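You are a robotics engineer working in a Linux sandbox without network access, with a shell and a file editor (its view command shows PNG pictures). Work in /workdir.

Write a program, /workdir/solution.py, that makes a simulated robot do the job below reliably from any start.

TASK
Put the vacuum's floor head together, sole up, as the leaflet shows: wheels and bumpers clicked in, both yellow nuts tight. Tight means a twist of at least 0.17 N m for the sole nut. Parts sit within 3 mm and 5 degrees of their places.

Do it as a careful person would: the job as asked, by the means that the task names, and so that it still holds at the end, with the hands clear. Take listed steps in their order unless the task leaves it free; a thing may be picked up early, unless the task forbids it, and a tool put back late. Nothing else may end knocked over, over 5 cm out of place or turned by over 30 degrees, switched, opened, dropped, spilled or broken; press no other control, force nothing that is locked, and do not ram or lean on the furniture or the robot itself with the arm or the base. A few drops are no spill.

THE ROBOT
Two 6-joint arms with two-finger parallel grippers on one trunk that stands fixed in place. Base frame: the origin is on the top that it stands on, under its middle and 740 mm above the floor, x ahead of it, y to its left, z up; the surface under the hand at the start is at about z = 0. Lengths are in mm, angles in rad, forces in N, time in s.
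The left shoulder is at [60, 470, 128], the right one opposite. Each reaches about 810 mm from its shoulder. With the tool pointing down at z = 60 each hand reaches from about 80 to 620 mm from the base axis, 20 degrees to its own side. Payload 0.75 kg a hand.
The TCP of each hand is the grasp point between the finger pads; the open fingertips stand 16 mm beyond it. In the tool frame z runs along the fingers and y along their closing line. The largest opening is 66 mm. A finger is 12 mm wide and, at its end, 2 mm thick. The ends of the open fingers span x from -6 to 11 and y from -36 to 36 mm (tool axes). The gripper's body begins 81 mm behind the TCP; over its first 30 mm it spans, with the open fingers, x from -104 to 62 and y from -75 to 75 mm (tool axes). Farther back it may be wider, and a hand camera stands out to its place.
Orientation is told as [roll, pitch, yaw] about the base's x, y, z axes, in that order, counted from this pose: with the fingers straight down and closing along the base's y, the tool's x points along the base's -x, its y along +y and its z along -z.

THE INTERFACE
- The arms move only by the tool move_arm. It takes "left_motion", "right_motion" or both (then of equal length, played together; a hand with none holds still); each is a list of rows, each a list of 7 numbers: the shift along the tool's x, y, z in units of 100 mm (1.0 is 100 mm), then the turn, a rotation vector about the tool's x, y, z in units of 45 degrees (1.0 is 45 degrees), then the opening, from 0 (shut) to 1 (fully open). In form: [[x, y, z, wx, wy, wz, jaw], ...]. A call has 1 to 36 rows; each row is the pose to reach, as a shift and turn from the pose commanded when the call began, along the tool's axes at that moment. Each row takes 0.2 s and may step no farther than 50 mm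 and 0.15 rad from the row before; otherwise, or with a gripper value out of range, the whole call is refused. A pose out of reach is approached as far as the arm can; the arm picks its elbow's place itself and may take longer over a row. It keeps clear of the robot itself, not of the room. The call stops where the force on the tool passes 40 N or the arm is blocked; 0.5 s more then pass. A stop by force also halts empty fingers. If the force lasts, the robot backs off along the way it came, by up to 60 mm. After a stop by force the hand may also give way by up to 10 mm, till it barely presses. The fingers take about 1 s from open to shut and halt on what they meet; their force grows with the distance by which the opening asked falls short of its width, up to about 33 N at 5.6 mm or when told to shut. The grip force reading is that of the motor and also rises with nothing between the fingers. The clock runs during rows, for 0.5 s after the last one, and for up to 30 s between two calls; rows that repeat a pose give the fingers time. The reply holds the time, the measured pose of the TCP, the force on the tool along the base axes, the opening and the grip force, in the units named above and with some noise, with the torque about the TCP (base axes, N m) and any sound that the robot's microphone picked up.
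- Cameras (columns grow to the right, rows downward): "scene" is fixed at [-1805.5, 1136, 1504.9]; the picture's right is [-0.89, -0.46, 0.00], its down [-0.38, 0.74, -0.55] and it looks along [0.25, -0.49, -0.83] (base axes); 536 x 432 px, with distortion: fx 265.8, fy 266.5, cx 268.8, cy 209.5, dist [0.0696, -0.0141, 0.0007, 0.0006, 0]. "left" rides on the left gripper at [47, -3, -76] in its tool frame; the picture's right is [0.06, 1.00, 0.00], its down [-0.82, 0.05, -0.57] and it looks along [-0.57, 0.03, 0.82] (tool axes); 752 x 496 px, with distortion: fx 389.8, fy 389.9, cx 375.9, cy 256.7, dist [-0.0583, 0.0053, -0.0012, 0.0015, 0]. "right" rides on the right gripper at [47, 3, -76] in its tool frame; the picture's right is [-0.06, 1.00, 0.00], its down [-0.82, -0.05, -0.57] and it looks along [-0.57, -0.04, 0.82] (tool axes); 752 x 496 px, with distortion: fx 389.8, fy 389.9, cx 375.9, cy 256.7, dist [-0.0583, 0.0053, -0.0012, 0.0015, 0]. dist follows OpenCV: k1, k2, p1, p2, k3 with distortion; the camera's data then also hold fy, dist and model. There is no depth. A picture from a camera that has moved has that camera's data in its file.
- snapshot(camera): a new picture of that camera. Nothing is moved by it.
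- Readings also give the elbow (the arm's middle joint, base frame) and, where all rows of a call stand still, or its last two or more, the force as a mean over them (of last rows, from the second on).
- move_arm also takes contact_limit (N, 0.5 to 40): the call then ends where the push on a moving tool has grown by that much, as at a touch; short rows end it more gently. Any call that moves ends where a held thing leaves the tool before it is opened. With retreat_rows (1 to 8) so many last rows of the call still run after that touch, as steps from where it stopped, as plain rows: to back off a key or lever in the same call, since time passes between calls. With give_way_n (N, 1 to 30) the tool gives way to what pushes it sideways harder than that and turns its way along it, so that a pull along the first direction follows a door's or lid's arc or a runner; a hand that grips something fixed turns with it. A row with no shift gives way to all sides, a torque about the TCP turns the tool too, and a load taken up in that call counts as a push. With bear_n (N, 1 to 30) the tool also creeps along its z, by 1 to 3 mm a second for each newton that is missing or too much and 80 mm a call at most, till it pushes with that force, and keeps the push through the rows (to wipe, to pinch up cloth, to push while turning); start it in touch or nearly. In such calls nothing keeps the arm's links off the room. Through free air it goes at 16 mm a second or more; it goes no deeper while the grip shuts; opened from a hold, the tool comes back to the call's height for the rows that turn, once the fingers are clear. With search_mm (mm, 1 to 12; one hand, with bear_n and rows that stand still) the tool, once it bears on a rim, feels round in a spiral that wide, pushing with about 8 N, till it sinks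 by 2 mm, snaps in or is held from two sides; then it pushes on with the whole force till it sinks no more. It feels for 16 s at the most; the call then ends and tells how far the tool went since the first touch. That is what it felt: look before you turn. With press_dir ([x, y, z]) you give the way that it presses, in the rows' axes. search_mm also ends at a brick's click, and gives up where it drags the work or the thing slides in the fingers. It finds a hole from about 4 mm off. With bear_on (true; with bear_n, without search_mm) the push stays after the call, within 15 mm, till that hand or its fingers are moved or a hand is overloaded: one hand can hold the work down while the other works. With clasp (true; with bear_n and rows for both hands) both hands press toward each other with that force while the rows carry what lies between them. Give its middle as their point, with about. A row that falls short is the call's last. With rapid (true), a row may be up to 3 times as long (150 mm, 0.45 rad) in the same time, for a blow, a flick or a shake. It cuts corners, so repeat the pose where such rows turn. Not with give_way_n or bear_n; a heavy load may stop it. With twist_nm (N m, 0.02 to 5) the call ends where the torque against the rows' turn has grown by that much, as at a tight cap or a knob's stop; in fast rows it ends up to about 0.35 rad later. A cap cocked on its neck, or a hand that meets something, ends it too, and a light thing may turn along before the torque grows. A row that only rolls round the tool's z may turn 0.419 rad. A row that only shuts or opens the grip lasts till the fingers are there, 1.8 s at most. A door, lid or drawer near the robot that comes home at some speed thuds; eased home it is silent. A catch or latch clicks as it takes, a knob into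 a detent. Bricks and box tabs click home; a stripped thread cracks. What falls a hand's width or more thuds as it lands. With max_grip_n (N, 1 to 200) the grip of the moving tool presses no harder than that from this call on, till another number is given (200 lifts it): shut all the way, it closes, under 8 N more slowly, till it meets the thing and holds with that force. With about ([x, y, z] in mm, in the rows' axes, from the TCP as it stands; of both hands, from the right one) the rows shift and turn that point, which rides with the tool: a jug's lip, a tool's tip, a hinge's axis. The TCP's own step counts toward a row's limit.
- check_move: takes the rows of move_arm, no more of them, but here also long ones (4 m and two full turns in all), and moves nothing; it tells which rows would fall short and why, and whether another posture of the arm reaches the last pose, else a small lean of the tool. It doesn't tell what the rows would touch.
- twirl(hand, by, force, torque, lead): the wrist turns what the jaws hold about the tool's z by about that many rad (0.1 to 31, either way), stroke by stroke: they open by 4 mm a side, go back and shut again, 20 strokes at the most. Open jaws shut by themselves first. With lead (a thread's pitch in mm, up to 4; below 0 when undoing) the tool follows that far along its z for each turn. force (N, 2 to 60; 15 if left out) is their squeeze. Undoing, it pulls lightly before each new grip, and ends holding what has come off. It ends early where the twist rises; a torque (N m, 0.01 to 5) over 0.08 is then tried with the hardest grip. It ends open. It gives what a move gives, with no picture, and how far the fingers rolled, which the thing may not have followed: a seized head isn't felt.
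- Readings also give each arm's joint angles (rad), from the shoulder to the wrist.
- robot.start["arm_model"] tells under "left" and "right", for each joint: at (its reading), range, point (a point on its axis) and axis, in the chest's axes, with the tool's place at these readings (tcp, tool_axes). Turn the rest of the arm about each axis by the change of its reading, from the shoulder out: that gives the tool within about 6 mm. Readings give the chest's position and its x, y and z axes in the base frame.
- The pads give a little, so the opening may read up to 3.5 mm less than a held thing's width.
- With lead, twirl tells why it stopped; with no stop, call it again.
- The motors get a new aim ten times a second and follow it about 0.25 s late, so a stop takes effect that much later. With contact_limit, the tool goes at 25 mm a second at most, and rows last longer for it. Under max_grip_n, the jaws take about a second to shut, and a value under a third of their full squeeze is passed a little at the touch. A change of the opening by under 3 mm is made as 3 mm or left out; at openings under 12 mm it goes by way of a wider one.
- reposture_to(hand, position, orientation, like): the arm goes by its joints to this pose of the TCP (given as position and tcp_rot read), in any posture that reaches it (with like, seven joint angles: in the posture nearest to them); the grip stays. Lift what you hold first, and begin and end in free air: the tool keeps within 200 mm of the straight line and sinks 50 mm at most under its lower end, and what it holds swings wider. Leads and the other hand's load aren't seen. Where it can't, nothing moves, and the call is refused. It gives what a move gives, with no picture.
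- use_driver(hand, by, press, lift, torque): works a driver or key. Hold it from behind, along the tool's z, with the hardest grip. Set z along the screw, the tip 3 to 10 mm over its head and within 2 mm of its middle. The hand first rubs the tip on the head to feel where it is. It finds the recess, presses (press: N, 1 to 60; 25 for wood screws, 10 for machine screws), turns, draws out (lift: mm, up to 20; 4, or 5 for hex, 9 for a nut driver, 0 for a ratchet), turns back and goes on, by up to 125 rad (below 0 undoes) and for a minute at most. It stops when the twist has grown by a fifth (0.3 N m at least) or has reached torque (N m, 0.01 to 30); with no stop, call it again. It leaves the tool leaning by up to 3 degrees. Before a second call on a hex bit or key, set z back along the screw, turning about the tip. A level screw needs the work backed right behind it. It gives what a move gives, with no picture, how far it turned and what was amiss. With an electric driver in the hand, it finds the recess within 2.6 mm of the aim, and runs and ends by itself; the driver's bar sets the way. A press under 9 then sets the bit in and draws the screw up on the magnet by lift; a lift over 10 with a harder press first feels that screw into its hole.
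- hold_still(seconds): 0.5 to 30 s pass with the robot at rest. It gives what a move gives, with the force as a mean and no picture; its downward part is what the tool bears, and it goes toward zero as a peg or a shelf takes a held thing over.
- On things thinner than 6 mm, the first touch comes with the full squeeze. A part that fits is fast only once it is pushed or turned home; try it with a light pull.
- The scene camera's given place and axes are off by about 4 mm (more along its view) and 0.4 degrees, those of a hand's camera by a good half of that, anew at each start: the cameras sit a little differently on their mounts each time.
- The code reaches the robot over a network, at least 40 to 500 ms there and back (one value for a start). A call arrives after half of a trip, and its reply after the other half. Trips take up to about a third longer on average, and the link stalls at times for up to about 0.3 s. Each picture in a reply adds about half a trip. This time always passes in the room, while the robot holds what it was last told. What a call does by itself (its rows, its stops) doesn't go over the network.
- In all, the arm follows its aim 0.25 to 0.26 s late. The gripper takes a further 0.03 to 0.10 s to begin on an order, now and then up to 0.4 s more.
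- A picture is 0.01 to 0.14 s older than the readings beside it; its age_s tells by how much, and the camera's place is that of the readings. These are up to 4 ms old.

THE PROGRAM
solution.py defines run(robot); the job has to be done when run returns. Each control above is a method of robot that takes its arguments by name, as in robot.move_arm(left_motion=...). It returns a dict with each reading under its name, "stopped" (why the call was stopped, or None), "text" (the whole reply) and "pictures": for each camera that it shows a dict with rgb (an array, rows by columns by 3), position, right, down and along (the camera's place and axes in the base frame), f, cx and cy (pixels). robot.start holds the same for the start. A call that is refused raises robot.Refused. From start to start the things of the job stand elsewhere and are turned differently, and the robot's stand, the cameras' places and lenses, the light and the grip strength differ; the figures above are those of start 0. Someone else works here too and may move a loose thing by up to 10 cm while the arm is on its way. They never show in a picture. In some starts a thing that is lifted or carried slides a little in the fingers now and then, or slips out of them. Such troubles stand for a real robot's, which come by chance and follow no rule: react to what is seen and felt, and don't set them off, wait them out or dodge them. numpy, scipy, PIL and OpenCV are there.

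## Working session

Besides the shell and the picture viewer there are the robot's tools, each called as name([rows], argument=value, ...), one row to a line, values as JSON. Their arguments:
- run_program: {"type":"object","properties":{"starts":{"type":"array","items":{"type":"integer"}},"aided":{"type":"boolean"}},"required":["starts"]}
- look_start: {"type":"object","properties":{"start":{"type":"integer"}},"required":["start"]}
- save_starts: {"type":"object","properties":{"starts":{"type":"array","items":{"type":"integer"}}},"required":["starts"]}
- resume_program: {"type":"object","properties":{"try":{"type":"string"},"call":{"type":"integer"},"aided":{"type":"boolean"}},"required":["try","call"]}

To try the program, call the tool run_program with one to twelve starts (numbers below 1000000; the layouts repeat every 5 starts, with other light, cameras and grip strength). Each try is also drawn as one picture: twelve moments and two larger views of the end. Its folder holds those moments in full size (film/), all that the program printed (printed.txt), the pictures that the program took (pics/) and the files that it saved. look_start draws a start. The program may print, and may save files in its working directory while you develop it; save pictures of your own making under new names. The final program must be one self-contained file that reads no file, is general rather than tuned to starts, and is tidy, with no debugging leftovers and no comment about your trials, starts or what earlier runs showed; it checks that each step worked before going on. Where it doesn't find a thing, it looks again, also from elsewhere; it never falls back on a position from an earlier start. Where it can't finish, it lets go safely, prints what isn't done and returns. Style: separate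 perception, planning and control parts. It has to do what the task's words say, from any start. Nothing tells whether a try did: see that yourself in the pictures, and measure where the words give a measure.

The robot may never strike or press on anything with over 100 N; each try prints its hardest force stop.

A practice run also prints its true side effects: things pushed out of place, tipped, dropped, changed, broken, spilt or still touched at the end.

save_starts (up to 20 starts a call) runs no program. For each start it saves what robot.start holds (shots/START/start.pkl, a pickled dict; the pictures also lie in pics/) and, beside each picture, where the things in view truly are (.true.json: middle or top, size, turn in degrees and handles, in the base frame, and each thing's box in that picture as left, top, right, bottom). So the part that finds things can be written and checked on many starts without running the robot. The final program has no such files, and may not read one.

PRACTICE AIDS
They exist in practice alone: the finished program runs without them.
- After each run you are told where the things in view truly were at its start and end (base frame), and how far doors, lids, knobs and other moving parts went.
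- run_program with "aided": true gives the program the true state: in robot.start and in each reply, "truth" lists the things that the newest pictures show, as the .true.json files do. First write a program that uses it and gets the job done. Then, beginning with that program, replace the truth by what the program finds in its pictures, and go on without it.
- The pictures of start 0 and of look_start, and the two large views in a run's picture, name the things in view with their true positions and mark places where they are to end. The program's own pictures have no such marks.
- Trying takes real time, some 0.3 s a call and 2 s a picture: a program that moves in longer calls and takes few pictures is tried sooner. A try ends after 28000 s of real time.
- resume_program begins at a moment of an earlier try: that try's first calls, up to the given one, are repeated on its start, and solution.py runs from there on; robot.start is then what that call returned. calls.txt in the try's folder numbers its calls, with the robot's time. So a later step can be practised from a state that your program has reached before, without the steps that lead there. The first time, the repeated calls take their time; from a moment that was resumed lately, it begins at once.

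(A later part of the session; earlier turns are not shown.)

```bash
cd /workdir && cat src/a_geometry.py src/e_planning.py
```

```text
from collections import Counter
from contextlib import suppress
from dataclasses import dataclass, replace
from functools import cached_property, partial
from itertools import product

import cv2
import numpy as np
from numpy.lib.stride_tricks import sliding_window_view
from scipy.spatial import ConvexHull
from scipy.spatial.distance import cdist
from scipy.spatial.transform import Rotation


# ======================================================================================
# Geometry: poses are 4 x 4 matrices, lengths are in mm
# ======================================================================================

DEG = np.pi / 180
EX, EY, EZ = np.eye(3)
FINGERS_DOWN = np.diag([-1.0, 1.0, -1.0])
PURPLE, TEAL, YELLOW, RED, PALE, DARK, PLAIN = range(7)


def unit(v):
    v = np.asarray(v, float)
    return v / np.maximum(np.linalg.norm(v, axis=-1, keepdims=True), 1e-12)


def wrap(angle, period=2 * np.pi):
    return (angle + period / 2) % period - period / 2


def turn(vector):
    return cv2.Rodrigues(np.array(vector, float))[0]


def turn_vector(matrix):
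    return Rotation.from_matrix(matrix[:3, :3]).as_rotvec()


def pose(position=(0, 0, 0), axes=None):
    result = np.eye(4)
    result[:3, 3] = position
    if axes is not None:
        result[:3, :3] = axes
    return result


def flat_pose(x, y, z, yaw=0.0):
    return pose((x, y, z), turn(EZ * yaw))


def inverse(a):
    return pose(-a[:3, :3].T @ a[:3, 3], a[:3, :3].T)


def apply(a, points):
    return np.asarray(points, float) @ a[:3, :3].T + a[:3, 3]


def heading(a):
    return np.arctan2(a[1, 0], a[0, 0])


def nudged(a, step):
    """The pose a, shifted by step[:3] and turned by step[3:] in its own axes."""
    return a @ pose(step[:3], turn(step[3:]))


def offset(a, b):
    """The step that nudges a to b."""
    between = inverse(a) @ b
    return np.r_[between[:3, 3], turn_vector(between)]


def alike(a, b, shift, degrees):
    step = offset(a, b)
    return np.linalg.norm(step[:3]) < shift and np.linalg.norm(step[3:]) < degrees * DEG


def adjoint(a):
    """Turns a small step in the axes of the pose a into the same motion in the outer axes."""
    x, y, z = a[:3, 3]
    result = np.zeros((6, 6))
    result[:3, :3] = result[3:, 3:] = a[:3, :3]
    result[:3, 3:] = np.array([(0, -z, y), (z, 0, -x), (-y, x, 0)]) @ a[:3, :3]
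    return result


def angle_between(u, v):
    return np.arccos(np.clip(unit(u) @ unit(v), -1, 1))


class Solid:
    """A convex body, given by its corners."""

    def __init__(self, corners, colour=PLAIN, outlined=True):
        self.corners = np.asarray(corners, float)
        self.colour, self.outlined = colour, outlined
        hull = ConvexHull(self.corners)
        self.planes = np.unique(hull.equations.round(5), axis=0)
        self.middle = (self.corners.min(0) + self.corners.max(0)) / 2
        self.radius = np.linalg.norm(self.corners - self.middle, axis=1).max()
        self.edges = []
        for face, neighbours in enumerate(hull.neighbors):
            for k, other in enumerate(neighbours):
                normals = hull.equations[[face, other], :3]
                if other > face and normals[0] @ normals[1] < 0.9999:
                    self.edges.append((np.delete(hull.simplices[face], k), normals))

    def contains(self, points):
        return (points @ self.planes[:, :3].T + self.planes[:, 3]).max(-1) < 0


def box(xs, ys, zs, colour=PLAIN, outlined=True):
    return Solid([(x, y, z) for x in xs for y in ys for z in zs], colour, outlined)


def slab(xs, outline, colour):
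    """A convex outline in y and z, drawn out along x."""
    return Solid([(x, y, z) for x in xs for y, z in outline], colour)


def ring(centre, radius, axis=2, sides=24):
    angles = np.arange(sides) * 2 * np.pi / sides
    u, v = np.eye(3)[(axis + 1) % 3], np.eye(3)[(axis + 2) % 3]
    return np.asarray(centre, float) + radius * (np.outer(np.cos(angles), u) + np.outer(np.sin(angles), v))


def turned(centre, profile, colour, axis=2, sides=24):
    """A round body; the profile lists (place along the axis, radius)."""
    rings = [ring(np.asarray(centre) + np.eye(3)[axis] * at, r, axis, sides) for at, r in profile]
    return Solid(np.vstack(rings), colour)


class Shape:
    """A rigid thing made of convex bodies, with points along the edges that a camera can see.

    Marks are further lines on it, each as (points, the way that it faces, colour)."""

    def __init__(self, solids, marks=()):
        self.solids = solids
        rows = np.array([row for solid in solids if solid.outlined for ends, normals in solid.edges
                         for row in self._samples(*solid.corners[ends], normals, solid.colour)]).reshape(-1, 14)
        rows = list(rows[self._exposed(rows)])
        for line, normal, colour in marks:
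            for a, b in zip(line[:-1], line[1:]):
                rows += self._samples(np.array(a, float), np.array(b, float), [unit(normal)] * 2, colour)
        rows = np.array(rows).reshape(-1, 14)
        self.points, self.tangents, self.lengths = rows[:, :3], rows[:, 3:6], rows[:, 12]
        self.normals, self.colours = rows[:, 6:12].reshape(-1, 2, 3), rows[:, 13].astype(int)
        bend = (self.normals[:, 0] * self.normals[:, 1]).sum(1)
        self.rounded = (bend > np.cos(24 * DEG)) & (bend < 0.9999)
        self.corners = np.vstack([solid.corners for solid in solids] or [self.points])
        self.middle = (self.corners.min(0) + self.corners.max(0)) / 2
        self.radius = np.linalg.norm(self.corners - self.middle, axis=1).max()

    @staticmethod
    def _samples(a, b, normals, colour):
        length = np.linalg.norm(b - a)
        count = max(1, round(length / np.clip(length / 16, 2.0, 3.0)))
        return [np.r_[a + (b - a) * (k + 0.5) / count, (b - a) / length, normals[0], normals[1], length / count, colour]
                for k in range(count)]

    def _exposed(self, rows):
        """Which edge points are neither buried nor on a seam between flush faces."""
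        points, tangents, first, second = rows[:, :3], rows[:, 3:6], rows[:, 6:9], rows[:, 9:12]
        aside = np.cross(tangents, first)
        filled = sum(self.contains(points + 0.15 * (np.cos(angle) * first + np.sin(angle) * aside)).astype(int)
                     for angle in (np.arange(16) + 0.5) * np.pi / 8)
        blunt = ((first * second).sum(1) > np.cos(40 * DEG)) & ~self.contains(points + 0.1 * (first + second))
        return blunt | ((filled != 8) & (filled < 15))

    @cached_property
    def probes(self):
        """For each colour, points spread through the bodies of that colour."""
        random = np.random.default_rng(0)
        result = {}
        for colour in {solid.colour for solid in self.solids}:
            bodies = [solid for solid in self.solids if solid.colour == colour]
            corners = np.vstack([solid.corners for solid in bodies])
            points = random.uniform(corners.min(0), corners.max(0), (4000, 3))
            result[colour] = points[np.any([solid.contains(points) for solid in bodies], axis=0)][:100]
        return result

    @cached_property
    def _batches(self):
        """The bodies' middles, radii and planes, stacked by their number of faces."""
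        groups = [[solid for solid in self.solids if len(solid.planes) == count]
                  for count in {len(solid.planes) for solid in self.solids}]
        return [[np.array([getattr(solid, name) for solid in group]) for name in ("middle", "radius", "planes")]
                for group in groups]

    def contains(self, points):
        inside = np.zeros(len(points), bool)
        for middles, radii, planes in self._batches:
            which, body = np.nonzero(cdist(points, middles) < radii)
            heights = np.einsum("nkj,nj->nk", planes[body, :, :3], points[which]) + planes[body, :, 3]
            inside[which[(heights < 0).all(1)]] = True
        return inside

    def hides(self, eye, points):
        rays, distances = unit(points - eye), np.linalg.norm(points - eye, axis=1)
        hidden = np.zeros(len(points), bool)
        for middles, radii, planes in self._batches:
            which, body = np.nonzero((rays @ (middles - eye).T) ** 2 > ((middles - eye) ** 2).sum(1) - radii ** 2)
            rate = np.einsum("nkj,nj->nk", planes[body, :, :3], rays[which]) + 1e-12
            reach = -(planes[..., :3] @ eye + planes[..., 3])[body] / rate
            enter, leave = np.where(rate < 0, reach, 0).max(1), np.where(rate > 0, reach, np.inf).min(1)
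            hidden[which[(leave - enter > 0.05) & (enter < distances[which] - 0.6)]] = True
        return hidden

    def seen_from(self, eye):
        """Indices of the edge points that show from this place."""
        facing = np.einsum("nkj,nj->nk", self.normals, eye - self.points) > 0
        chosen = np.flatnonzero(np.where(self.rounded, facing[:, 0] != facing[:, 1], facing.any(1)))
        return chosen[~self.hides(eye, self.points[chosen])]


# ======================================================================================
# Planning: views, holds and routes
# ======================================================================================

SKY = 60.0
TRAY_HEIGHT = 30.0
HAND_BULK = np.array([(x, y, z) for x in np.linspace(-104, 62, 7) for y in np.linspace(-75, 75, 7) for z in (-78, -115)])
FINGER_SKIN = np.array([(x, y, FINGERTIP - back) for back in (0, 4, 8, 14, 22, 32)
                        for x in (-4 - 0.35 * back, 3, 10 + 0.2 * back) for y in (0.1 * back, 2 + 0.5 * back)])


def tool_over(point, yaw, pitch=0.0):
    """The tool pointing down; at yaw 0 its camera is on the robot's side, and pitch swings the view downward."""
    return pose(point, turn(EZ * yaw * DEG) @ turn(EY * pitch * DEG) @ FINGERS_DOWN)


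def raised(place, height):
    return pose((0, 0, height)) @ place


def mirrored(side, x, y, z, yaw, pitch=0.0):
    """A pose that is told for the left hand, for either hand."""
    sign = 1 if side == "left" else -1
    return tool_over((x, sign * y, z), sign * yaw, pitch)


def rest_pose(side):
    return mirrored(side, 230, 320, 170, -45)


def meets_room(points):
    """Whether any point is in the table, the trunk, an arm's foot or the far side of the table, where other things lie."""
    x, y, z = points.T
    trunk = np.hypot(x, y) < np.where(z < 105, 56, 34)
    feet = (np.hypot(x - 60, np.abs(y) - 470) < 55) & (z < 150)
    return bool((trunk | feet | (z < 1) | (x > 350 + 0.4 * z)).any())


def finger_points(tool, gap):
    return apply(tool, np.vstack([(FINGER_SKIN + (0, gap / 2, 0)) * (1, side, 1) for side in SIDES]))


def tool_poses(hold):
    """The tool's possible poses on a part, in the part's axes; a grip off the middle keeps the middle in view."""
    for line, sign, lean in product(hold.lines, SIDES, hold.leans):
        axes = np.c_[np.cross(EZ, sign * line), sign * line, -EZ] @ turn(EY * lean * DEG)
        if axes[:2, 0] @ hold.centre[:2] > -1 or not hold.width:
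            yield pose(hold.centre - axes @ hold.pad, axes)


@dataclass
class Move:
    """What one hand is to do with a part: the tool's pose on it, its width there, and its goal in a frame's axes."""
    effort: float
    side: str
    hold: np.ndarray
    width: float
    goal: np.ndarray = None
    frame: Frame = None

    @property
    def place(self):
        return self.goal if self.frame is None else self.frame.place @ self.goal


def easiest_first(moves):
    return sorted((move for move in moves if np.isfinite(move.effort)), key=lambda move: move.effort)


class Planner:
    TABLE = np.array([(x, y, 0) for x in range(90, 331, 20) for y in range(-120, 121, 20)])
    TIPPING_LEANS = (-48, -44, -40, -32, -16, 0, 16, 24, 28, 32, 36)

    def __init__(self, world):
        self.world, self.failed = world, []

    def surroundings(self, thing):
        """Points on all the other things."""
        return np.vstack([apply(other.place, other.kind.shape.points[::8]) for other in self.world.things if other is not thing])

    def effort(self, side, tool, gap, handled):
        """How awkward a pose of the tool is: leaning, stretched, cramped, crowded, or tried in vain before."""
        hand = self.world.hands[side]
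        joints, bulk = hand.joints_for(tool), apply(tool, HAND_BULK)
        margin = hand.kinematics.margin(joints)
        if margin < 1 * DEG or meets_room(bulk) or bulk[:, 2].min() < TRAY_HEIGHT:
            return np.inf
        if bulk[:, 2].min() < SKY:
            others = apply(inverse(tool), self.surroundings(handled))
            if ((others > HAND_BULK.min(0) - 3) & (others < HAND_BULK.max(0) + 3)).all(1).any():
                return np.inf
        wrist = apply(tool, -EZ * hand.kinematics.lengths[2]) - hand.kinematics.shoulder
        fingers = finger_points(tool, gap)
        near = [thing for thing in self.world.things
                if thing is not handled and np.linalg.norm((thing.place - tool)[:3, 3]) < thing.kind.shape.radius + 60]
        crowd = sum(thing.kind.shape.contains(apply(inverse(thing.place), fingers)).sum() for thing in near)
        failures = sum(alike(tool, other, 10, 6) for other in self.failed)
        return ((angle_between(tool[:3, 2], -EZ) / (24 * DEG)) ** 2 + (max(0, np.linalg.norm(wrist) - 530) / 30) ** 2
                + (max(0, 200 - np.hypot(*wrist[:2])) / 70) ** 2 + 0.3 * (joints[5] / np.pi) ** 2
                + max(0, 1 - margin / (8 * DEG)) + 0.5 * crowd + 2 * failures)

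    def carries(self, thing, takings, goals, frame=None):
        """Each way of holding a part at each of the goals, with the effort there added."""
        moves = [replace(taking, goal=goal, frame=frame) for taking, goal in product(takings, goals)]
        for move in moves:
            move.effort += self.effort(move.side, move.place @ move.hold, move.width + thing.kind.hold.play - 2, thing)
        return easiest_first(moves)

    def holds(self, kind):
        return [Move(0, side, tool, kind.hold.width) for side, tool in product(self.world.hands, tool_poses(kind.hold))]

    def tipping_holds(self, thing):
        """Holds of a toppled part that close along the line about which it has to turn, and lean far to either side."""
        axes, shape = thing.stance[:3, :3], thing.kind.shape
        corners, middle = apply(thing.stance, shape.corners), apply(thing.stance, shape.middle)
        holds = []
        for line in [np.cross(axes[:, 2], EZ)] if abs(axes[2, 2]) < 0.9 else axes.T[:2]:
            for side, yaw, lean in product(self.world.hands, (-90, 90), self.TIPPING_LEANS):
                tool = tool_over(middle, np.arctan2(line[1], line[0]) / DEG + yaw, lean) @ pose(4 * EZ - TIPS)
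                tool = raised(tool, max(0, corners[:, 2].min() + 3 - finger_points(tool, 0)[:, 2].min()))
                holds.append(Move(0, side, inverse(thing.stance) @ tool, np.ptp(corners @ tool[:3, 1])))
        return [hold for hold in holds if hold.width < WIDEST - 6]

    def takings(self, thing, holds):
        """The ways in which a part can be, or is, in a hand."""
        if thing.held:
            return [Move(0, side, inverse(thing.stance) @ hand.tool.place, hand.gap + 1)
                    for side, hand in self.world.hands.items() if thing.parent is hand.tool]
        return self.carries(thing, holds, [thing.stance])

    def free_spots(self, thing):
        """A few places on the bare table that both hands reach well."""
        free = self.TABLE[cdist(self.TABLE[:, :2], self.surroundings(thing)[:, :2]).min(1) > thing.kind.shape.radius + 14]
        shoulders = [hand.kinematics.shoulder for hand in self.world.hands.values()]
        spots = []
        for spot in free[np.argsort(cdist(free, shoulders).max(1))]:
            if all(np.linalg.norm(spot - other) > 30 for other in spots):
                spots.append(spot)
        return spots[:8]

    def seatings(self, thing, takings, seat):
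        """The ways to set a part into its seat."""
        fitting = [taking for taking in takings if abs(taking.width - thing.kind.hold.width) < 5 and taking.hold[2, 2] < -0.75]
        return self.carries(thing, fitting, twins_of(thing.kind, pose(seat)), self.world.shell)

    def rightings(self, thing, takings, spots):
        """The ways to turn a toppled part and set it down so that it tips onto its foot or, from its head, onto its side."""
        moves, upended = [], thing.tilt > 120 * DEG or thing.held
        for taking, yaw, lean in product(takings, range(0, 360, 45), self.TIPPING_LEANS):
            axes = tool_over(EZ, yaw, lean)[:3, :3] @ taking.hold[:3, :3].T
            tilt = angle_between(axes[:, 2], EZ) / DEG
            if tilt < thing.kind.steady or upended and 70 < tilt < 110:
                risky = replace(taking, effort=taking.effort + abs(wrap(tilt, 90)) / 4 + 20 * (tilt > 45))
                moves += self.carries(thing, [risky], [thing.kind.lying(axes, spot) for spot in spots])
        return easiest_first(moves)

    def ways(self, thing, holds, finish, axes, spots):
        """The moves that finish makes of the holds; where they are awkward, also those that first lay the part,
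        with these axes or turned about the upright, at a spot where it is easier to take."""
        takings = self.takings(thing, holds)
        moves = finish(takings)
        if takings and min((move.effort for move in moves), default=np.inf) > thing.kind.detour:
            onward = easiest_first(move for hold in holds for move in finish([hold])[:1])
            for spot, yaw in product(spots, range(0, 360, 45)):
                stand = thing.kind.lying(turn(EZ * yaw * DEG) @ axes, spot)
                for later in self.carries(thing, onward[:12], [stand])[:1]:
                    moves += [replace(move, effort=move.effort + later.effort + thing.kind.detour)
                              for move in self.carries(thing, takings, [stand])]
        return easiest_first(moves)

    def moves(self, thing, seat):
        """The ways to bring a part to its seat, or one step nearer to it."""
        spots = self.free_spots(thing)
        return (self.ways(thing, self.holds(thing.kind), partial(self.seatings, thing, seat=seat), np.eye(3), spots)
                or self.ways(thing, self.tipping_holds(thing), partial(self.rightings, thing, spots=spots),
                             thing.stance[:3, :3], spots))

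    def side_of(self, seat):
        """The hand at whose end of the shell a seat lies."""
        where = apply(self.world.shell.place, [seat, np.multiply(seat, (-1, 1, 1))])
        return "left" if where[0, 1] > where[1, 1] else "right"

    def steadyings(self, end):
        """The ways to hold down one end of the sole plate, leaning outward with the hand's short side turned inward."""
        plate, = self.world.all_of(PLATE)
        hold = Hold((112 * end, 18, 6.5), ALL_ROUND[2:5], 0, TIPS, (-18, 18))
        moves = [move for move in self.touches(plate, hold, [self.side_of(hold.centre)]) if (end * move.hold[0, [0, 2]] < 0).all()]
        return sorted(moves, key=lambda move: move.effort + abs(move.hold[1, 0]))

    def touches(self, thing, hold, sides=("left", "right")):
        """The ways to set the fingers on a part that lies in its seat."""
        moves = [Move(0, side, tool, hold.width, pose(thing.seat), self.world.shell)
                 for side, tool in product(sides, tool_poses(hold))]
        for move in moves:
            move.effort = self.effort(move.side, move.place @ move.hold, hold.width, thing)
        return easiest_first(moves)


def line_of_joints(hand, start, goal, stride):
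    """Joint readings along the straight line between two poses, begun and ended gently, the roll kept in its range."""
    first, last = hand.joints_for(start), hand.joints_for(goal)
    shares = np.linspace(0, 1, 25)
    path = []
    for share in shares:
        along = unit((1 - share) * start[:3, 2] + share * goal[:3, 2])
        across = unit(np.cross(start[:3, 1], along))
        joints = hand.joints_for(pose((1 - share) * start[:3, 3] + share * goal[:3, 3],
                                      np.c_[across, np.cross(along, across), along]))
        path.append(np.r_[joints[:5], (1 - share) * first[5] + share * last[5]])
    tools = [hand.kinematics.forward(joints) for joints in path]
    steps = np.array([offset(a, b) for a, b in zip(tools, tools[1:])])
    rows = np.r_[0, np.maximum(np.linalg.norm(steps[:, :3], axis=1) / stride,
                               np.linalg.norm(steps[:, 3:], axis=1) / 0.115).cumsum()] + 1e-6 * shares
    count = int(rows[-1] + 2.5)
    paces = np.minimum(np.minimum(np.arange(count), np.arange(count)[::-1]) + 1, 2.5).cumsum()
    return np.array([np.interp(paces / paces[-1] * rows[-1], rows, column) for column in np.transpose(path)]).T


def aloft(tool, underside):
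    """The tool raised till these points of it are above everything on the table."""
    return raised(tool, max(0, SKY - apply(tool, underside)[:, 2].min()))


def routes(hand, goal, underside):
    """Ways to a pose that pass over everything on the table and round the trunk."""
    start = hand.tool.place
    first, last = aloft(start, underside), aloft(goal, underside)
    height = max(first[2, 3], last[2, 3])
    ways = [[first, last]]
    for x, y in [(210, 190), (200, 260), (230, 90), (170, 200)]:
        spot = mirrored(hand.side, x, y, height, 0)[:3, 3]
        ways.append([first, pose(spot, start[:3, :3]), pose(spot, goal[:3, :3]), last])
    for way in ways:
        stops = [start, *way, goal]
        legs = [line_of_joints(hand, a, b, 18 if np.linalg.norm((a - b)[:2, 3]) < 1 else 36)
                for a, b in zip(stops, stops[1:]) if not np.allclose(a, b) or b is last]
        path = np.vstack(legs)
        tools = [hand.kinematics.forward(joints + hand.joints.errors) for joints in path]
        between = [tool for tool in tools if min(np.abs((tool - end)[:2] * (60, 60, 60, 1)).max() for end in (start, goal)) > 12]
        if way is ways[-1] or not any(meets_room(apply(tool, np.vstack([underside, HAND_BULK]))) for tool in between):
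            yield path
```

```bash
cd /workdir && cat src/g_job.py
```

```text
# ======================================================================================
# Control: looking for things, and the handling of one part
# ======================================================================================

class Scout:
    """Takes the cameras round. Views are told for the left hand, as x, y, z, yaw and pitch."""

    SHELL_VIEWS = [(150, 20, 180, 0, 15), (190, 70, 110, -100, 0), (215, 60, 110, -170, 10)]
    TRAY_VIEWS = [(150, 270, 190, -90, 25), (170, 290, 150, 0, 20), (130, 290, 150, -180, 20)]
    FURTHER_VIEWS = [(x, y, 125, yaw, 15) for x, y, yaw in [(260, 40, -60), (130, 150, -120), (260, 170, -45), (70, 240, -120),
                                                           (180, 240, -60), (270, 300, -30), (50, 290, -90), (180, 340, -45)]]

    def __init__(self, world, arms):
        self.world, self.arms, self.searches = world, arms, Counter()

    def look(self, side, spot, kinds=(), fallen=False):
        arm = self.arms[side]
        if arm.load is None:
            arm.opening = WIDEST
        try:
            arm.take_turn().travel(mirrored(side, *spot))
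        except Mishap:
            return None
        view = self.world.view(arm.hand)
        if arm.load is None:
            view.track(arm.hand.fingers, drift=None)
        for thing in self.world.things:
            view.track(thing)
        for kind in kinds:
            if self.world.missing(kind):
                view.discover(kind, fallen)
        return view

    def survey(self):
        """Sees the shell and the trays from several sides, which also shows how far each arm's readings are off."""
        for side in ("right", "left"):
            for spot in self.SHELL_VIEWS:
                self.look(side, spot, [SHELL])
            for spot in self.TRAY_VIEWS:
                self.look(side, spot, (BUMPER, NUT, PLATE, BLOCK, WHEEL, ROLL))
        self.seek(SHELL, np.array(self.SHELL_VIEWS[0]))

    def views_round(self, point):
        """The views of the empty hands, the nearer and less used ones first, with few changes of hand."""
        def rank(view):
            return np.linalg.norm(mirrored(view[0], *view[1])[:2, 3] - point[:2]) // 120 + self.searches[view] / 2

        sides = sorted((side for side, arm in self.arms.items() if arm.load is None), reverse=bool(point[1] < 0))
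        return sorted(product(sides, self.SHELL_VIEWS + self.TRAY_VIEWS + self.FURTHER_VIEWS), key=rank)

    def seek(self, kind, point):
        """Looks round, beginning near a point, till one more part of a kind is known beyond doubt."""
        missing = self.world.missing(kind)
        for view in self.views_round(point):
            if 0 < missing == self.world.missing(kind):
                self.searches[view] += 1
                self.look(*view, [kind], fallen=True)

    def find_shell_again(self):
        for side, spot in self.views_round(self.world.shell.place[:3, 3])[:8]:
            view = self.look(side, spot)
            if view and view.track(self.world.shell, least=View.FOUND, search=True):
                return


class Fitter:
    """The steps by which a part is taken, set in and made fast. Each raises Mishap where it fails."""

    AIMS = [(0, 0), (0, 0), (0, -0.6), (0.6, 0), (0, 0.6), (-0.6, 0), (0.8, -0.8), (-0.8, -0.8), (-0.8, 0.8), (0.8, 0.8)]
    STROKE, TIGHT, WELL_TIGHT = 135 * DEG, 0.185, 0.27

    def __init__(self, world, planner, arms):
        self.world, self.planner, self.arms, self.taking = world, planner, arms, None

    def choose(self, moves, thing=None, alone=True):
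        """The first of the moves that the robot finds within its reach and clear of itself."""
        barred = []
        for move in moves:
            tools = [move.place @ move.hold] + ([] if thing is None or thing.held else [thing.stance @ move.hold])
            if len(barred) < 20 and not any(side == move.side and alike(tool, other, 1, 1) for tool in tools for side, other in barred):
                arm = self.arms[move.side].take_turn() if alone else self.arms[move.side]
                blocked = next((tool for tool in tools if arm.route_to(tool) is None), None)
                if blocked is None:
                    return arm, move
                barred.append((move.side, blocked))
        raise Mishap("neither hand gets there")

    def pick(self, arm, thing, move):
        kind, hold, planned = thing.kind, move.hold, thing.stance @ move.hold
        arm.opening = WIDEST
        arm.travel(raised(planned, 35))
        if not self.world.view(arm.hand).track(thing, least=View.FOUND, search=True):
            self.world.things.remove(thing)
            raise Mishap(f"the {kind.name} is no longer where it was")
        self.world.level(thing)
        if not alike(thing.stance @ hold, planned, 12, 10):
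            raise Mishap(f"the {kind.name} has been moved")
        planned = thing.stance @ hold
        self.planner.failed.append(planned)
        arm.opening = min(move.width + 12, WIDEST)
        arm.glide(raised(planned, 22))
        arm.glide(planned)
        if not self.world.view(arm.hand).track(thing, least=View.GLIMPSED) or not alike(thing.stance @ hold, arm.tool, 6, 8):
            raise Mishap(f"the fingers didn't get round the {kind.name}")
        arm.settle(arm.hand.joints_for(thing.stance @ hold), 0.7)
        arm.set_jaws(0)
        self.taking = replace(move, goal=thing.stance, frame=None)
        self.check_grip(arm, kind)
        self.planner.failed.pop()
        self.world.belief.attach(thing, arm.hand.tool)
        self.world.disturb(thing, (0.6, 0.8, 0.4), 0.8)
        arm.glide(raised(arm.tool, 30))

    def grips(self, arm):
        return arm.opening == 0 and -4.5 < arm.hand.gap - self.taking.width < 3

    def check_grip(self, arm, kind):
        if not self.grips(arm):
            raise Mishap(f"the grip on the {kind.name} closed to {arm.hand.gap} mm")

    def see_shell(self, arm):
        view = self.world.view(arm.hand)
        if not view.track(self.world.shell, least=0.6, search=True):
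            raise Mishap("the shell doesn't show where it was")
        return view

    def watch(self, arm):
        """Measures the shell and the part in the hand in one picture."""
        thing = arm.load
        self.check_grip(arm, thing.kind)
        self.world.disturb(thing, 0.15, 0.2)
        if not self.see_shell(arm).track(thing, View.SLIDE, View.GLIMPSED):
            raise Mishap(f"the {thing.kind.name} doesn't show in the hand")

    def let_go(self, arm, thing):
        """Opens the hand, draws it up and sees how the part has come to rest."""
        arm.set_jaws(self.taking.width + thing.kind.hold.play)
        arm.glide(raised(arm.tool, 30))
        arm.set_jaws(WIDEST)
        self.world.disturb(self.world.shell, 0.5, 0.3)
        view = self.world.view(arm.hand)
        view.track(self.world.shell)
        if not view.track(thing, View.SETTLING, search=thing.parent is None):
            raise Mishap(f"the {thing.kind.name} didn't stay where it was put")

    def part_with(self, thing, move):
        """From now on a part is taken to rest at its goal, not to ride with the hand."""
        rest = raised(move.place, thing.kind.drop * (thing.kind is NUT and move.frame is not None))
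        sinking = (rest - thing.stance)[2, 3]
        self.world.belief.attach(thing, move.frame)
        thing.local = raised(thing.local, sinking)
        self.world.disturb(thing, 1, 1.2)

    def set_down(self, arm, thing, move):
        def tool_at(height):
            return raised(move.place, height) @ inverse(thing.stance) @ arm.tool

        arm.travel(tool_at(45))
        self.check_grip(arm, thing.kind)
        view = self.world.view(arm.hand)
        view.track(self.world.shell)
        view.track(thing, View.SLIDE, View.GLIMPSED)
        arm.glide(tool_at(8))
        arm.glide(tool_at(0), stride=4)
        self.part_with(thing, move)
        self.let_go(arm, thing)

    def dip(self, arm, entry):
        """Lowers the part in the hand through a pose of the tool.

        Only the shoulder moves till the part has entered: friction holds the other joints where they were brought."""
        foot = arm.load.local[:3, 3]
        joints, shoulder = arm.hand.joints_for(entry), np.eye(6)[1]
        lower = shoulder / -arm.kinematics.rates(joints, foot)[2, 1]
        arm.settle(joints - 2.5 * lower, 0.4, foot)
        travel = (joints + 6 * lower - arm.joints) * shoulder
        arm.follow([arm.joints + share * travel for share in (0.2, 0.4, 0.6, 0.8, 1)])

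    def insert(self, arm, thing, move):
        kind, shell, seat = thing.kind, self.world.shell, move.goal[:3, 3]

        def tool_at(height, aim=(0, 0)):
            return shell.place @ pose((*aim, height)) @ move.goal @ inverse(thing.stance) @ arm.tool

        def check_plan():
            self.watch(arm)
            if not alike(planned, tool_at(kind.clear + 12, inward), 12, 8):
                raise Mishap(f"the {kind.name} has slid, or the shell has been moved")

        inward = (-2 * np.sign(seat[0]), 0) if kind is BLOCK else (0, 0)
        planned = tool_at(kind.clear + 12, inward)
        arm.travel(planned)
        check_plan()
        if kind is BLOCK:
            arm.glide(tool_at(kind.clear + 4, inward))
        for aim in self.AIMS:
            arm.glide(tool_at(kind.rim + 4, inward))
            check_plan()
            self.dip(arm, tool_at(kind.rim, aim))
            self.world.disturb(shell, 0.3, 0.2)
            self.watch(arm)
            (_, _, height), angle = self.world.misfit(thing, seat)
            if height < kind.rim - 3 and angle < 4 * DEG:
                break
            arm.glide(raised(arm.tool, 5))
        else:
            raise Mishap(f"the {kind.name} doesn't go in")
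        bottom = tool_at(kind.drop, aim)
        self.part_with(thing, move)
        arm.glide(bottom, stride=4)
        if kind is NUT:
            arm.bear_down(arm.joints, 9)
            arm.roll(self.free_roll(arm, self.STROKE), 0.3)
        self.let_go(arm, thing)

    def touch(self, moves):
        """Sets shut fingertips on a seated part; gives the arm."""
        arm, move = self.choose(moves)
        arm.opening = WIDEST
        planned = move.place @ move.hold
        arm.travel(raised(planned, 22))
        self.see_shell(arm)
        if not alike(planned, move.place @ move.hold, 12, 8):
            raise Mishap("the shell has been moved")
        arm.set_jaws(0)
        arm.glide(raised(move.place @ move.hold, 5))
        arm.settle(arm.hand.joints_for(raised(move.place @ move.hold, 5)), 1.2)
        arm.glide(raised(move.place @ move.hold, -1), stride=4)
        return arm

    def press_home(self, thing):
        """Pushes a part ever harder until it clicks."""
        clicks = self.world.clicks
        arm = self.touch(self.planner.touches(thing, thing.kind.press))
        joints = arm.joints
        with suppress(Mishap):
            for force in (15, 21, 27, 32, 36, 40):
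                if self.world.clicks == clicks:
                    arm.bear_down(joints, force)
        arm.bear_down(joints, 0)
        arm.glide(raised(arm.tool, 25))
        arm.set_jaws(WIDEST)
        self.world.disturb(thing, 0.7, 0.7)
        self.see_shell(arm).track(thing, View.SETTLING)

    @staticmethod
    def free_roll(arm, by):
        """The reading to which the tool can roll, of so much that is wanted."""
        for share in (1, 0.8, 0.6, 0.4, 0.2):
            path = arm.joints + np.outer(np.linspace(0, share * by, 12), np.eye(6)[5])
            bulk = np.vstack([apply(arm.kinematics.forward(joints + arm.hand.joints.errors), HAND_BULK) for joints in path])
            if abs(path[-1, 5]) < 165 * DEG and not meets_room(bulk) and arm.allows(path):
                return path[-1, 5]
        return arm.joints[5]

    def regrip(self, arm, nut, angle, pad):
        """Opens, rolls back to an angle and grips the nut anew with that spot of the pads; tells its height over the seat."""
        arm.set_jaws(NUT.hold.width + NUT.hold.play)
        arm.roll(angle, 0.4)
        self.world.disturb(self.world.shell, 0.3, 0.2)
        self.world.disturb(nut, (0.1, 0.1, 0.5), 0.2)
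        self.see_shell(arm).track(nut, View.SETTLING)
        if not self.world.sits(nut, nut.seat):
            raise Mishap("the nut has left its stud")
        self.world.centre(nut)
        height = self.world.misfit(nut, nut.seat)[0][2]
        over = apply(self.world.shell.place, nut.seat) + EZ * (FINGERTIP + 4 + 0.5 * height)
        arm.settle(arm.hand.joints_for(tool_over(over, heading(arm.tool) / DEG + 180) @ pose(-pad * EX)), 1.0)
        arm.set_jaws(0)
        self.check_grip(arm, NUT)
        return height

    def run_down(self, arm, nut, first, last):
        """Turns a nut, stroke by stroke, till it meets the plate; tells the twist that it took while it ran free."""
        twists = []
        for _ in range(int(10 * 2 * np.pi / (last - first))):
            height = self.regrip(arm, nut, first, 1.0)
            if height > NUT.drop - 1:
                arm.bear_down(arm.joints, 6)
            for angle in np.linspace(first, last, 2 if height > 2.5 and len(twists) > 3 else 4)[1:]:
                twist = arm.roll(angle, 0.4)
                idle = np.median(twists) if len(twists) > 2 else 0.1
                if twist > idle + 0.085 and height < 2.5:
                    return idle
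                twists.append(twist)
        raise Mishap("the nut doesn't run down its stud")

    def tighten(self, arm, nut, first, idle):
        """Turns a nut on in short strokes till it is well tight or the pads slip; tells the twist that it took."""
        twists, bests = [], [0, 0]
        for _ in range(7):
            self.regrip(arm, nut, first, 3.0)
            gap, best = arm.hand.gap, bests[-1]
            for step in range(1, 6):
                twists.append(arm.roll(first + step * 6 * DEG, 3 * DEG) - idle)
                best = max(best, sum(twists[-3:]) / 3)
                if best > self.WELL_TIGHT or arm.hand.gap < gap - 1:
                    break
            if best > self.WELL_TIGHT or self.TIGHT < best < bests[-2] + 0.015:
                break
            bests.append(best)
        return best

    def screw(self, nut):
        """Screws a nut tight with one hand while the other one holds the head down by its far end."""
        helper = self.touch(self.planner.steadyings(-np.sign(nut.seat[0])))
        helper.bear_down(helper.joints, 12)
        arm, move = self.choose(self.planner.touches(nut, NUT.hold, [helper.partner.side]), alone=False)
        self.taking = move
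        arm.opening = WIDEST
        arm.travel(raised(move.place @ move.hold, 35))
        self.see_shell(arm)
        arm.opening = NUT.hold.width + NUT.hold.play
        arm.glide(raised(move.place @ move.hold, 22))
        arm.settle(arm.hand.joints_for(raised(move.place @ move.hold, 22)), 1.0)
        arm.glide(raised(move.place @ move.hold, 4))
        middle, first, last = arm.joints[5], self.free_roll(arm, -self.STROKE), self.free_roll(arm, self.STROKE)
        first = max(first, min(middle - self.STROKE / 2, last - self.STROKE))
        if last - first < self.STROKE / 3:
            raise Mishap("the hand has no room to turn the nut")
        idle = self.run_down(arm, nut, first, min(last, first + self.STROKE))
        twist = self.tighten(arm, nut, first, idle)
        nut.fast = twist > self.TIGHT
        print(f"The nut took a twist of {twist:.2f} N m.")
        arm.set_jaws(NUT.hold.width + NUT.hold.play)
        arm.roll(middle, 0.4)
        helper.bear_down(helper.joints, 0)
        helper.rise()
        self.let_go(arm, nut)


# ======================================================================================
# The job
# ======================================================================================

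class Assembly:
    ATTEMPTS = 14

    def __init__(self, robot):
        self.world = World(robot)
        self.arms = {side: Arm(robot, self.world, side) for side in self.world.hands}
        self.arms["left"].partner, self.arms["right"].partner = self.arms["right"], self.arms["left"]
        self.planner, self.scout = Planner(self.world), Scout(self.world, self.arms)
        self.fitter = Fitter(self.world, self.planner, self.arms)
        self.part, self.clicks, self.toppled = None, 0, False

    def open_steps(self):
        return [(kind, seat) for kind in LEAFLET_ORDER for seat in kind.seats
                if not any(thing.fast and self.world.sits(thing, seat) for thing in self.world.all_of(kind))]

    def next_part(self, kind, seat):
        """Keeps to the part that was begun with; else takes the nearest spare one, or looks for one."""
        def nearest():
            spare = [thing for thing in self.world.all_of(kind) if thing.seat in (None, seat)]
            return min(spare, key=lambda thing: (thing.doubtful, np.linalg.norm(thing.place[:3, 3] - where)), default=None)

        if self.part not in self.world.things:
            where = apply(self.world.shell.place, seat) if self.part is None else self.part.place[:3, 3]
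            if self.part is not None or nearest() is None or nearest().doubtful:
                self.scout.seek(kind, where)
            self.part = nearest()
        return self.part

    def advance(self, thing, seat):
        """Brings a part one move nearer to its seat, or makes it fast there; tells whether it is done."""
        if thing.held or not self.world.sits(thing, seat):
            thing.seat, thing.fast = None, False
            self.toppled |= thing.tilt > 60 * DEG
            arm, move = self.fitter.choose(self.planner.moves(thing, seat), thing)
            if not thing.held:
                self.fitter.pick(arm, thing, move)
            if move.frame is None:
                self.fitter.set_down(arm, thing, move)
                return False
            self.fitter.insert(arm, thing, move)
            if not self.world.sits(thing, seat):
                raise Mishap(f"the {thing.kind.name} isn't in its seat")
        thing.seat = seat
        if thing.kind is NUT and not thing.fast:
            self.fitter.screw(thing)
        elif not thing.fast:
            if thing.kind.press is not None and self.world.clicks == self.clicks:
                self.fitter.press_home(thing)
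            thing.fast = thing.kind.press is None or self.world.clicks > self.clicks
        return thing.fast

    def free_hands(self):
        """Draws both hands up, with nothing in them but what they are meant to carry."""
        for arm in self.arms.values():
            if arm.load is not None and not self.fitter.grips(arm):
                lost = arm.load
                self.world.belief.attach(lost, None)
                self.world.things.remove(lost)
            if arm.load is None and arm.opening == 0 and arm.hand.gap > 1:
                arm.set_jaws(arm.hand.gap + 6)
        for arm in self.arms.values():
            arm.rise()

    def put_back(self):
        for arm in self.arms.values():
            if arm.load is not None:
                with suppress(Mishap):
                    self.fitter.set_down(arm.take_turn(), arm.load, self.fitter.taking)

    def recover(self, afresh):
        """Gets ready for another try; to begin afresh, a loose part is put back and has to be found anew."""
        self.free_hands()
        if afresh:
            self.put_back()
            if self.part in self.world.things and self.part.seat is None and not self.part.held:
                self.world.things.remove(self.part)
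        self.scout.find_shell_again()

    def fill(self, kind, seat):
        """Works at one seat till its part is fast; tells whether a part is in it, so that the job can go on."""
        self.part, self.clicks, self.toppled, mishaps, loose = None, self.world.clicks, False, 0, 0
        for _ in range(self.ATTEMPTS):
            try:
                if mishaps:
                    self.recover(afresh=mishaps % 2 == 0)
                if self.next_part(kind, seat) is None:
                    print(f"No {kind.name} was found.")
                    return False
                fast, mishaps = self.advance(self.part, seat), 0
                loose += self.part.seat == seat
                if fast or loose == 3:
                    return True
                if kind is BUMPER and self.toppled and self.part.seat == seat:
                    self.world.turn_over(self.part)
            except Mishap as mishap:
                print(f"Trying again, as {mishap}.")
                mishaps += 1
        return False

    def leave(self):
        """Puts back what is still in a hand, looks the work over and takes both hands out of the way."""
        with suppress(Mishap):
            self.free_hands()
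        self.put_back()
        for arm in self.arms.values():
            self.scout.look(arm.side, Scout.SHELL_VIEWS[0])
            with suppress(Mishap):
                arm.travel(rest_pose(arm.side))

    def build(self):
        if self.world.shell is None:
            self.scout.survey()
        for kind, seat in self.open_steps():
            if self.world.shell is None or not self.fill(kind, seat):
                break
        self.leave()
        undone = ", ".join(kind.name for kind, _ in self.open_steps())
        print(f"Not in place or not fast: {undone}." if undone else "The floor head is put together.")
        if self.world.cracked:
            print("Something was heard to crack.")


def run(robot):
    Assembly(robot).build()
```

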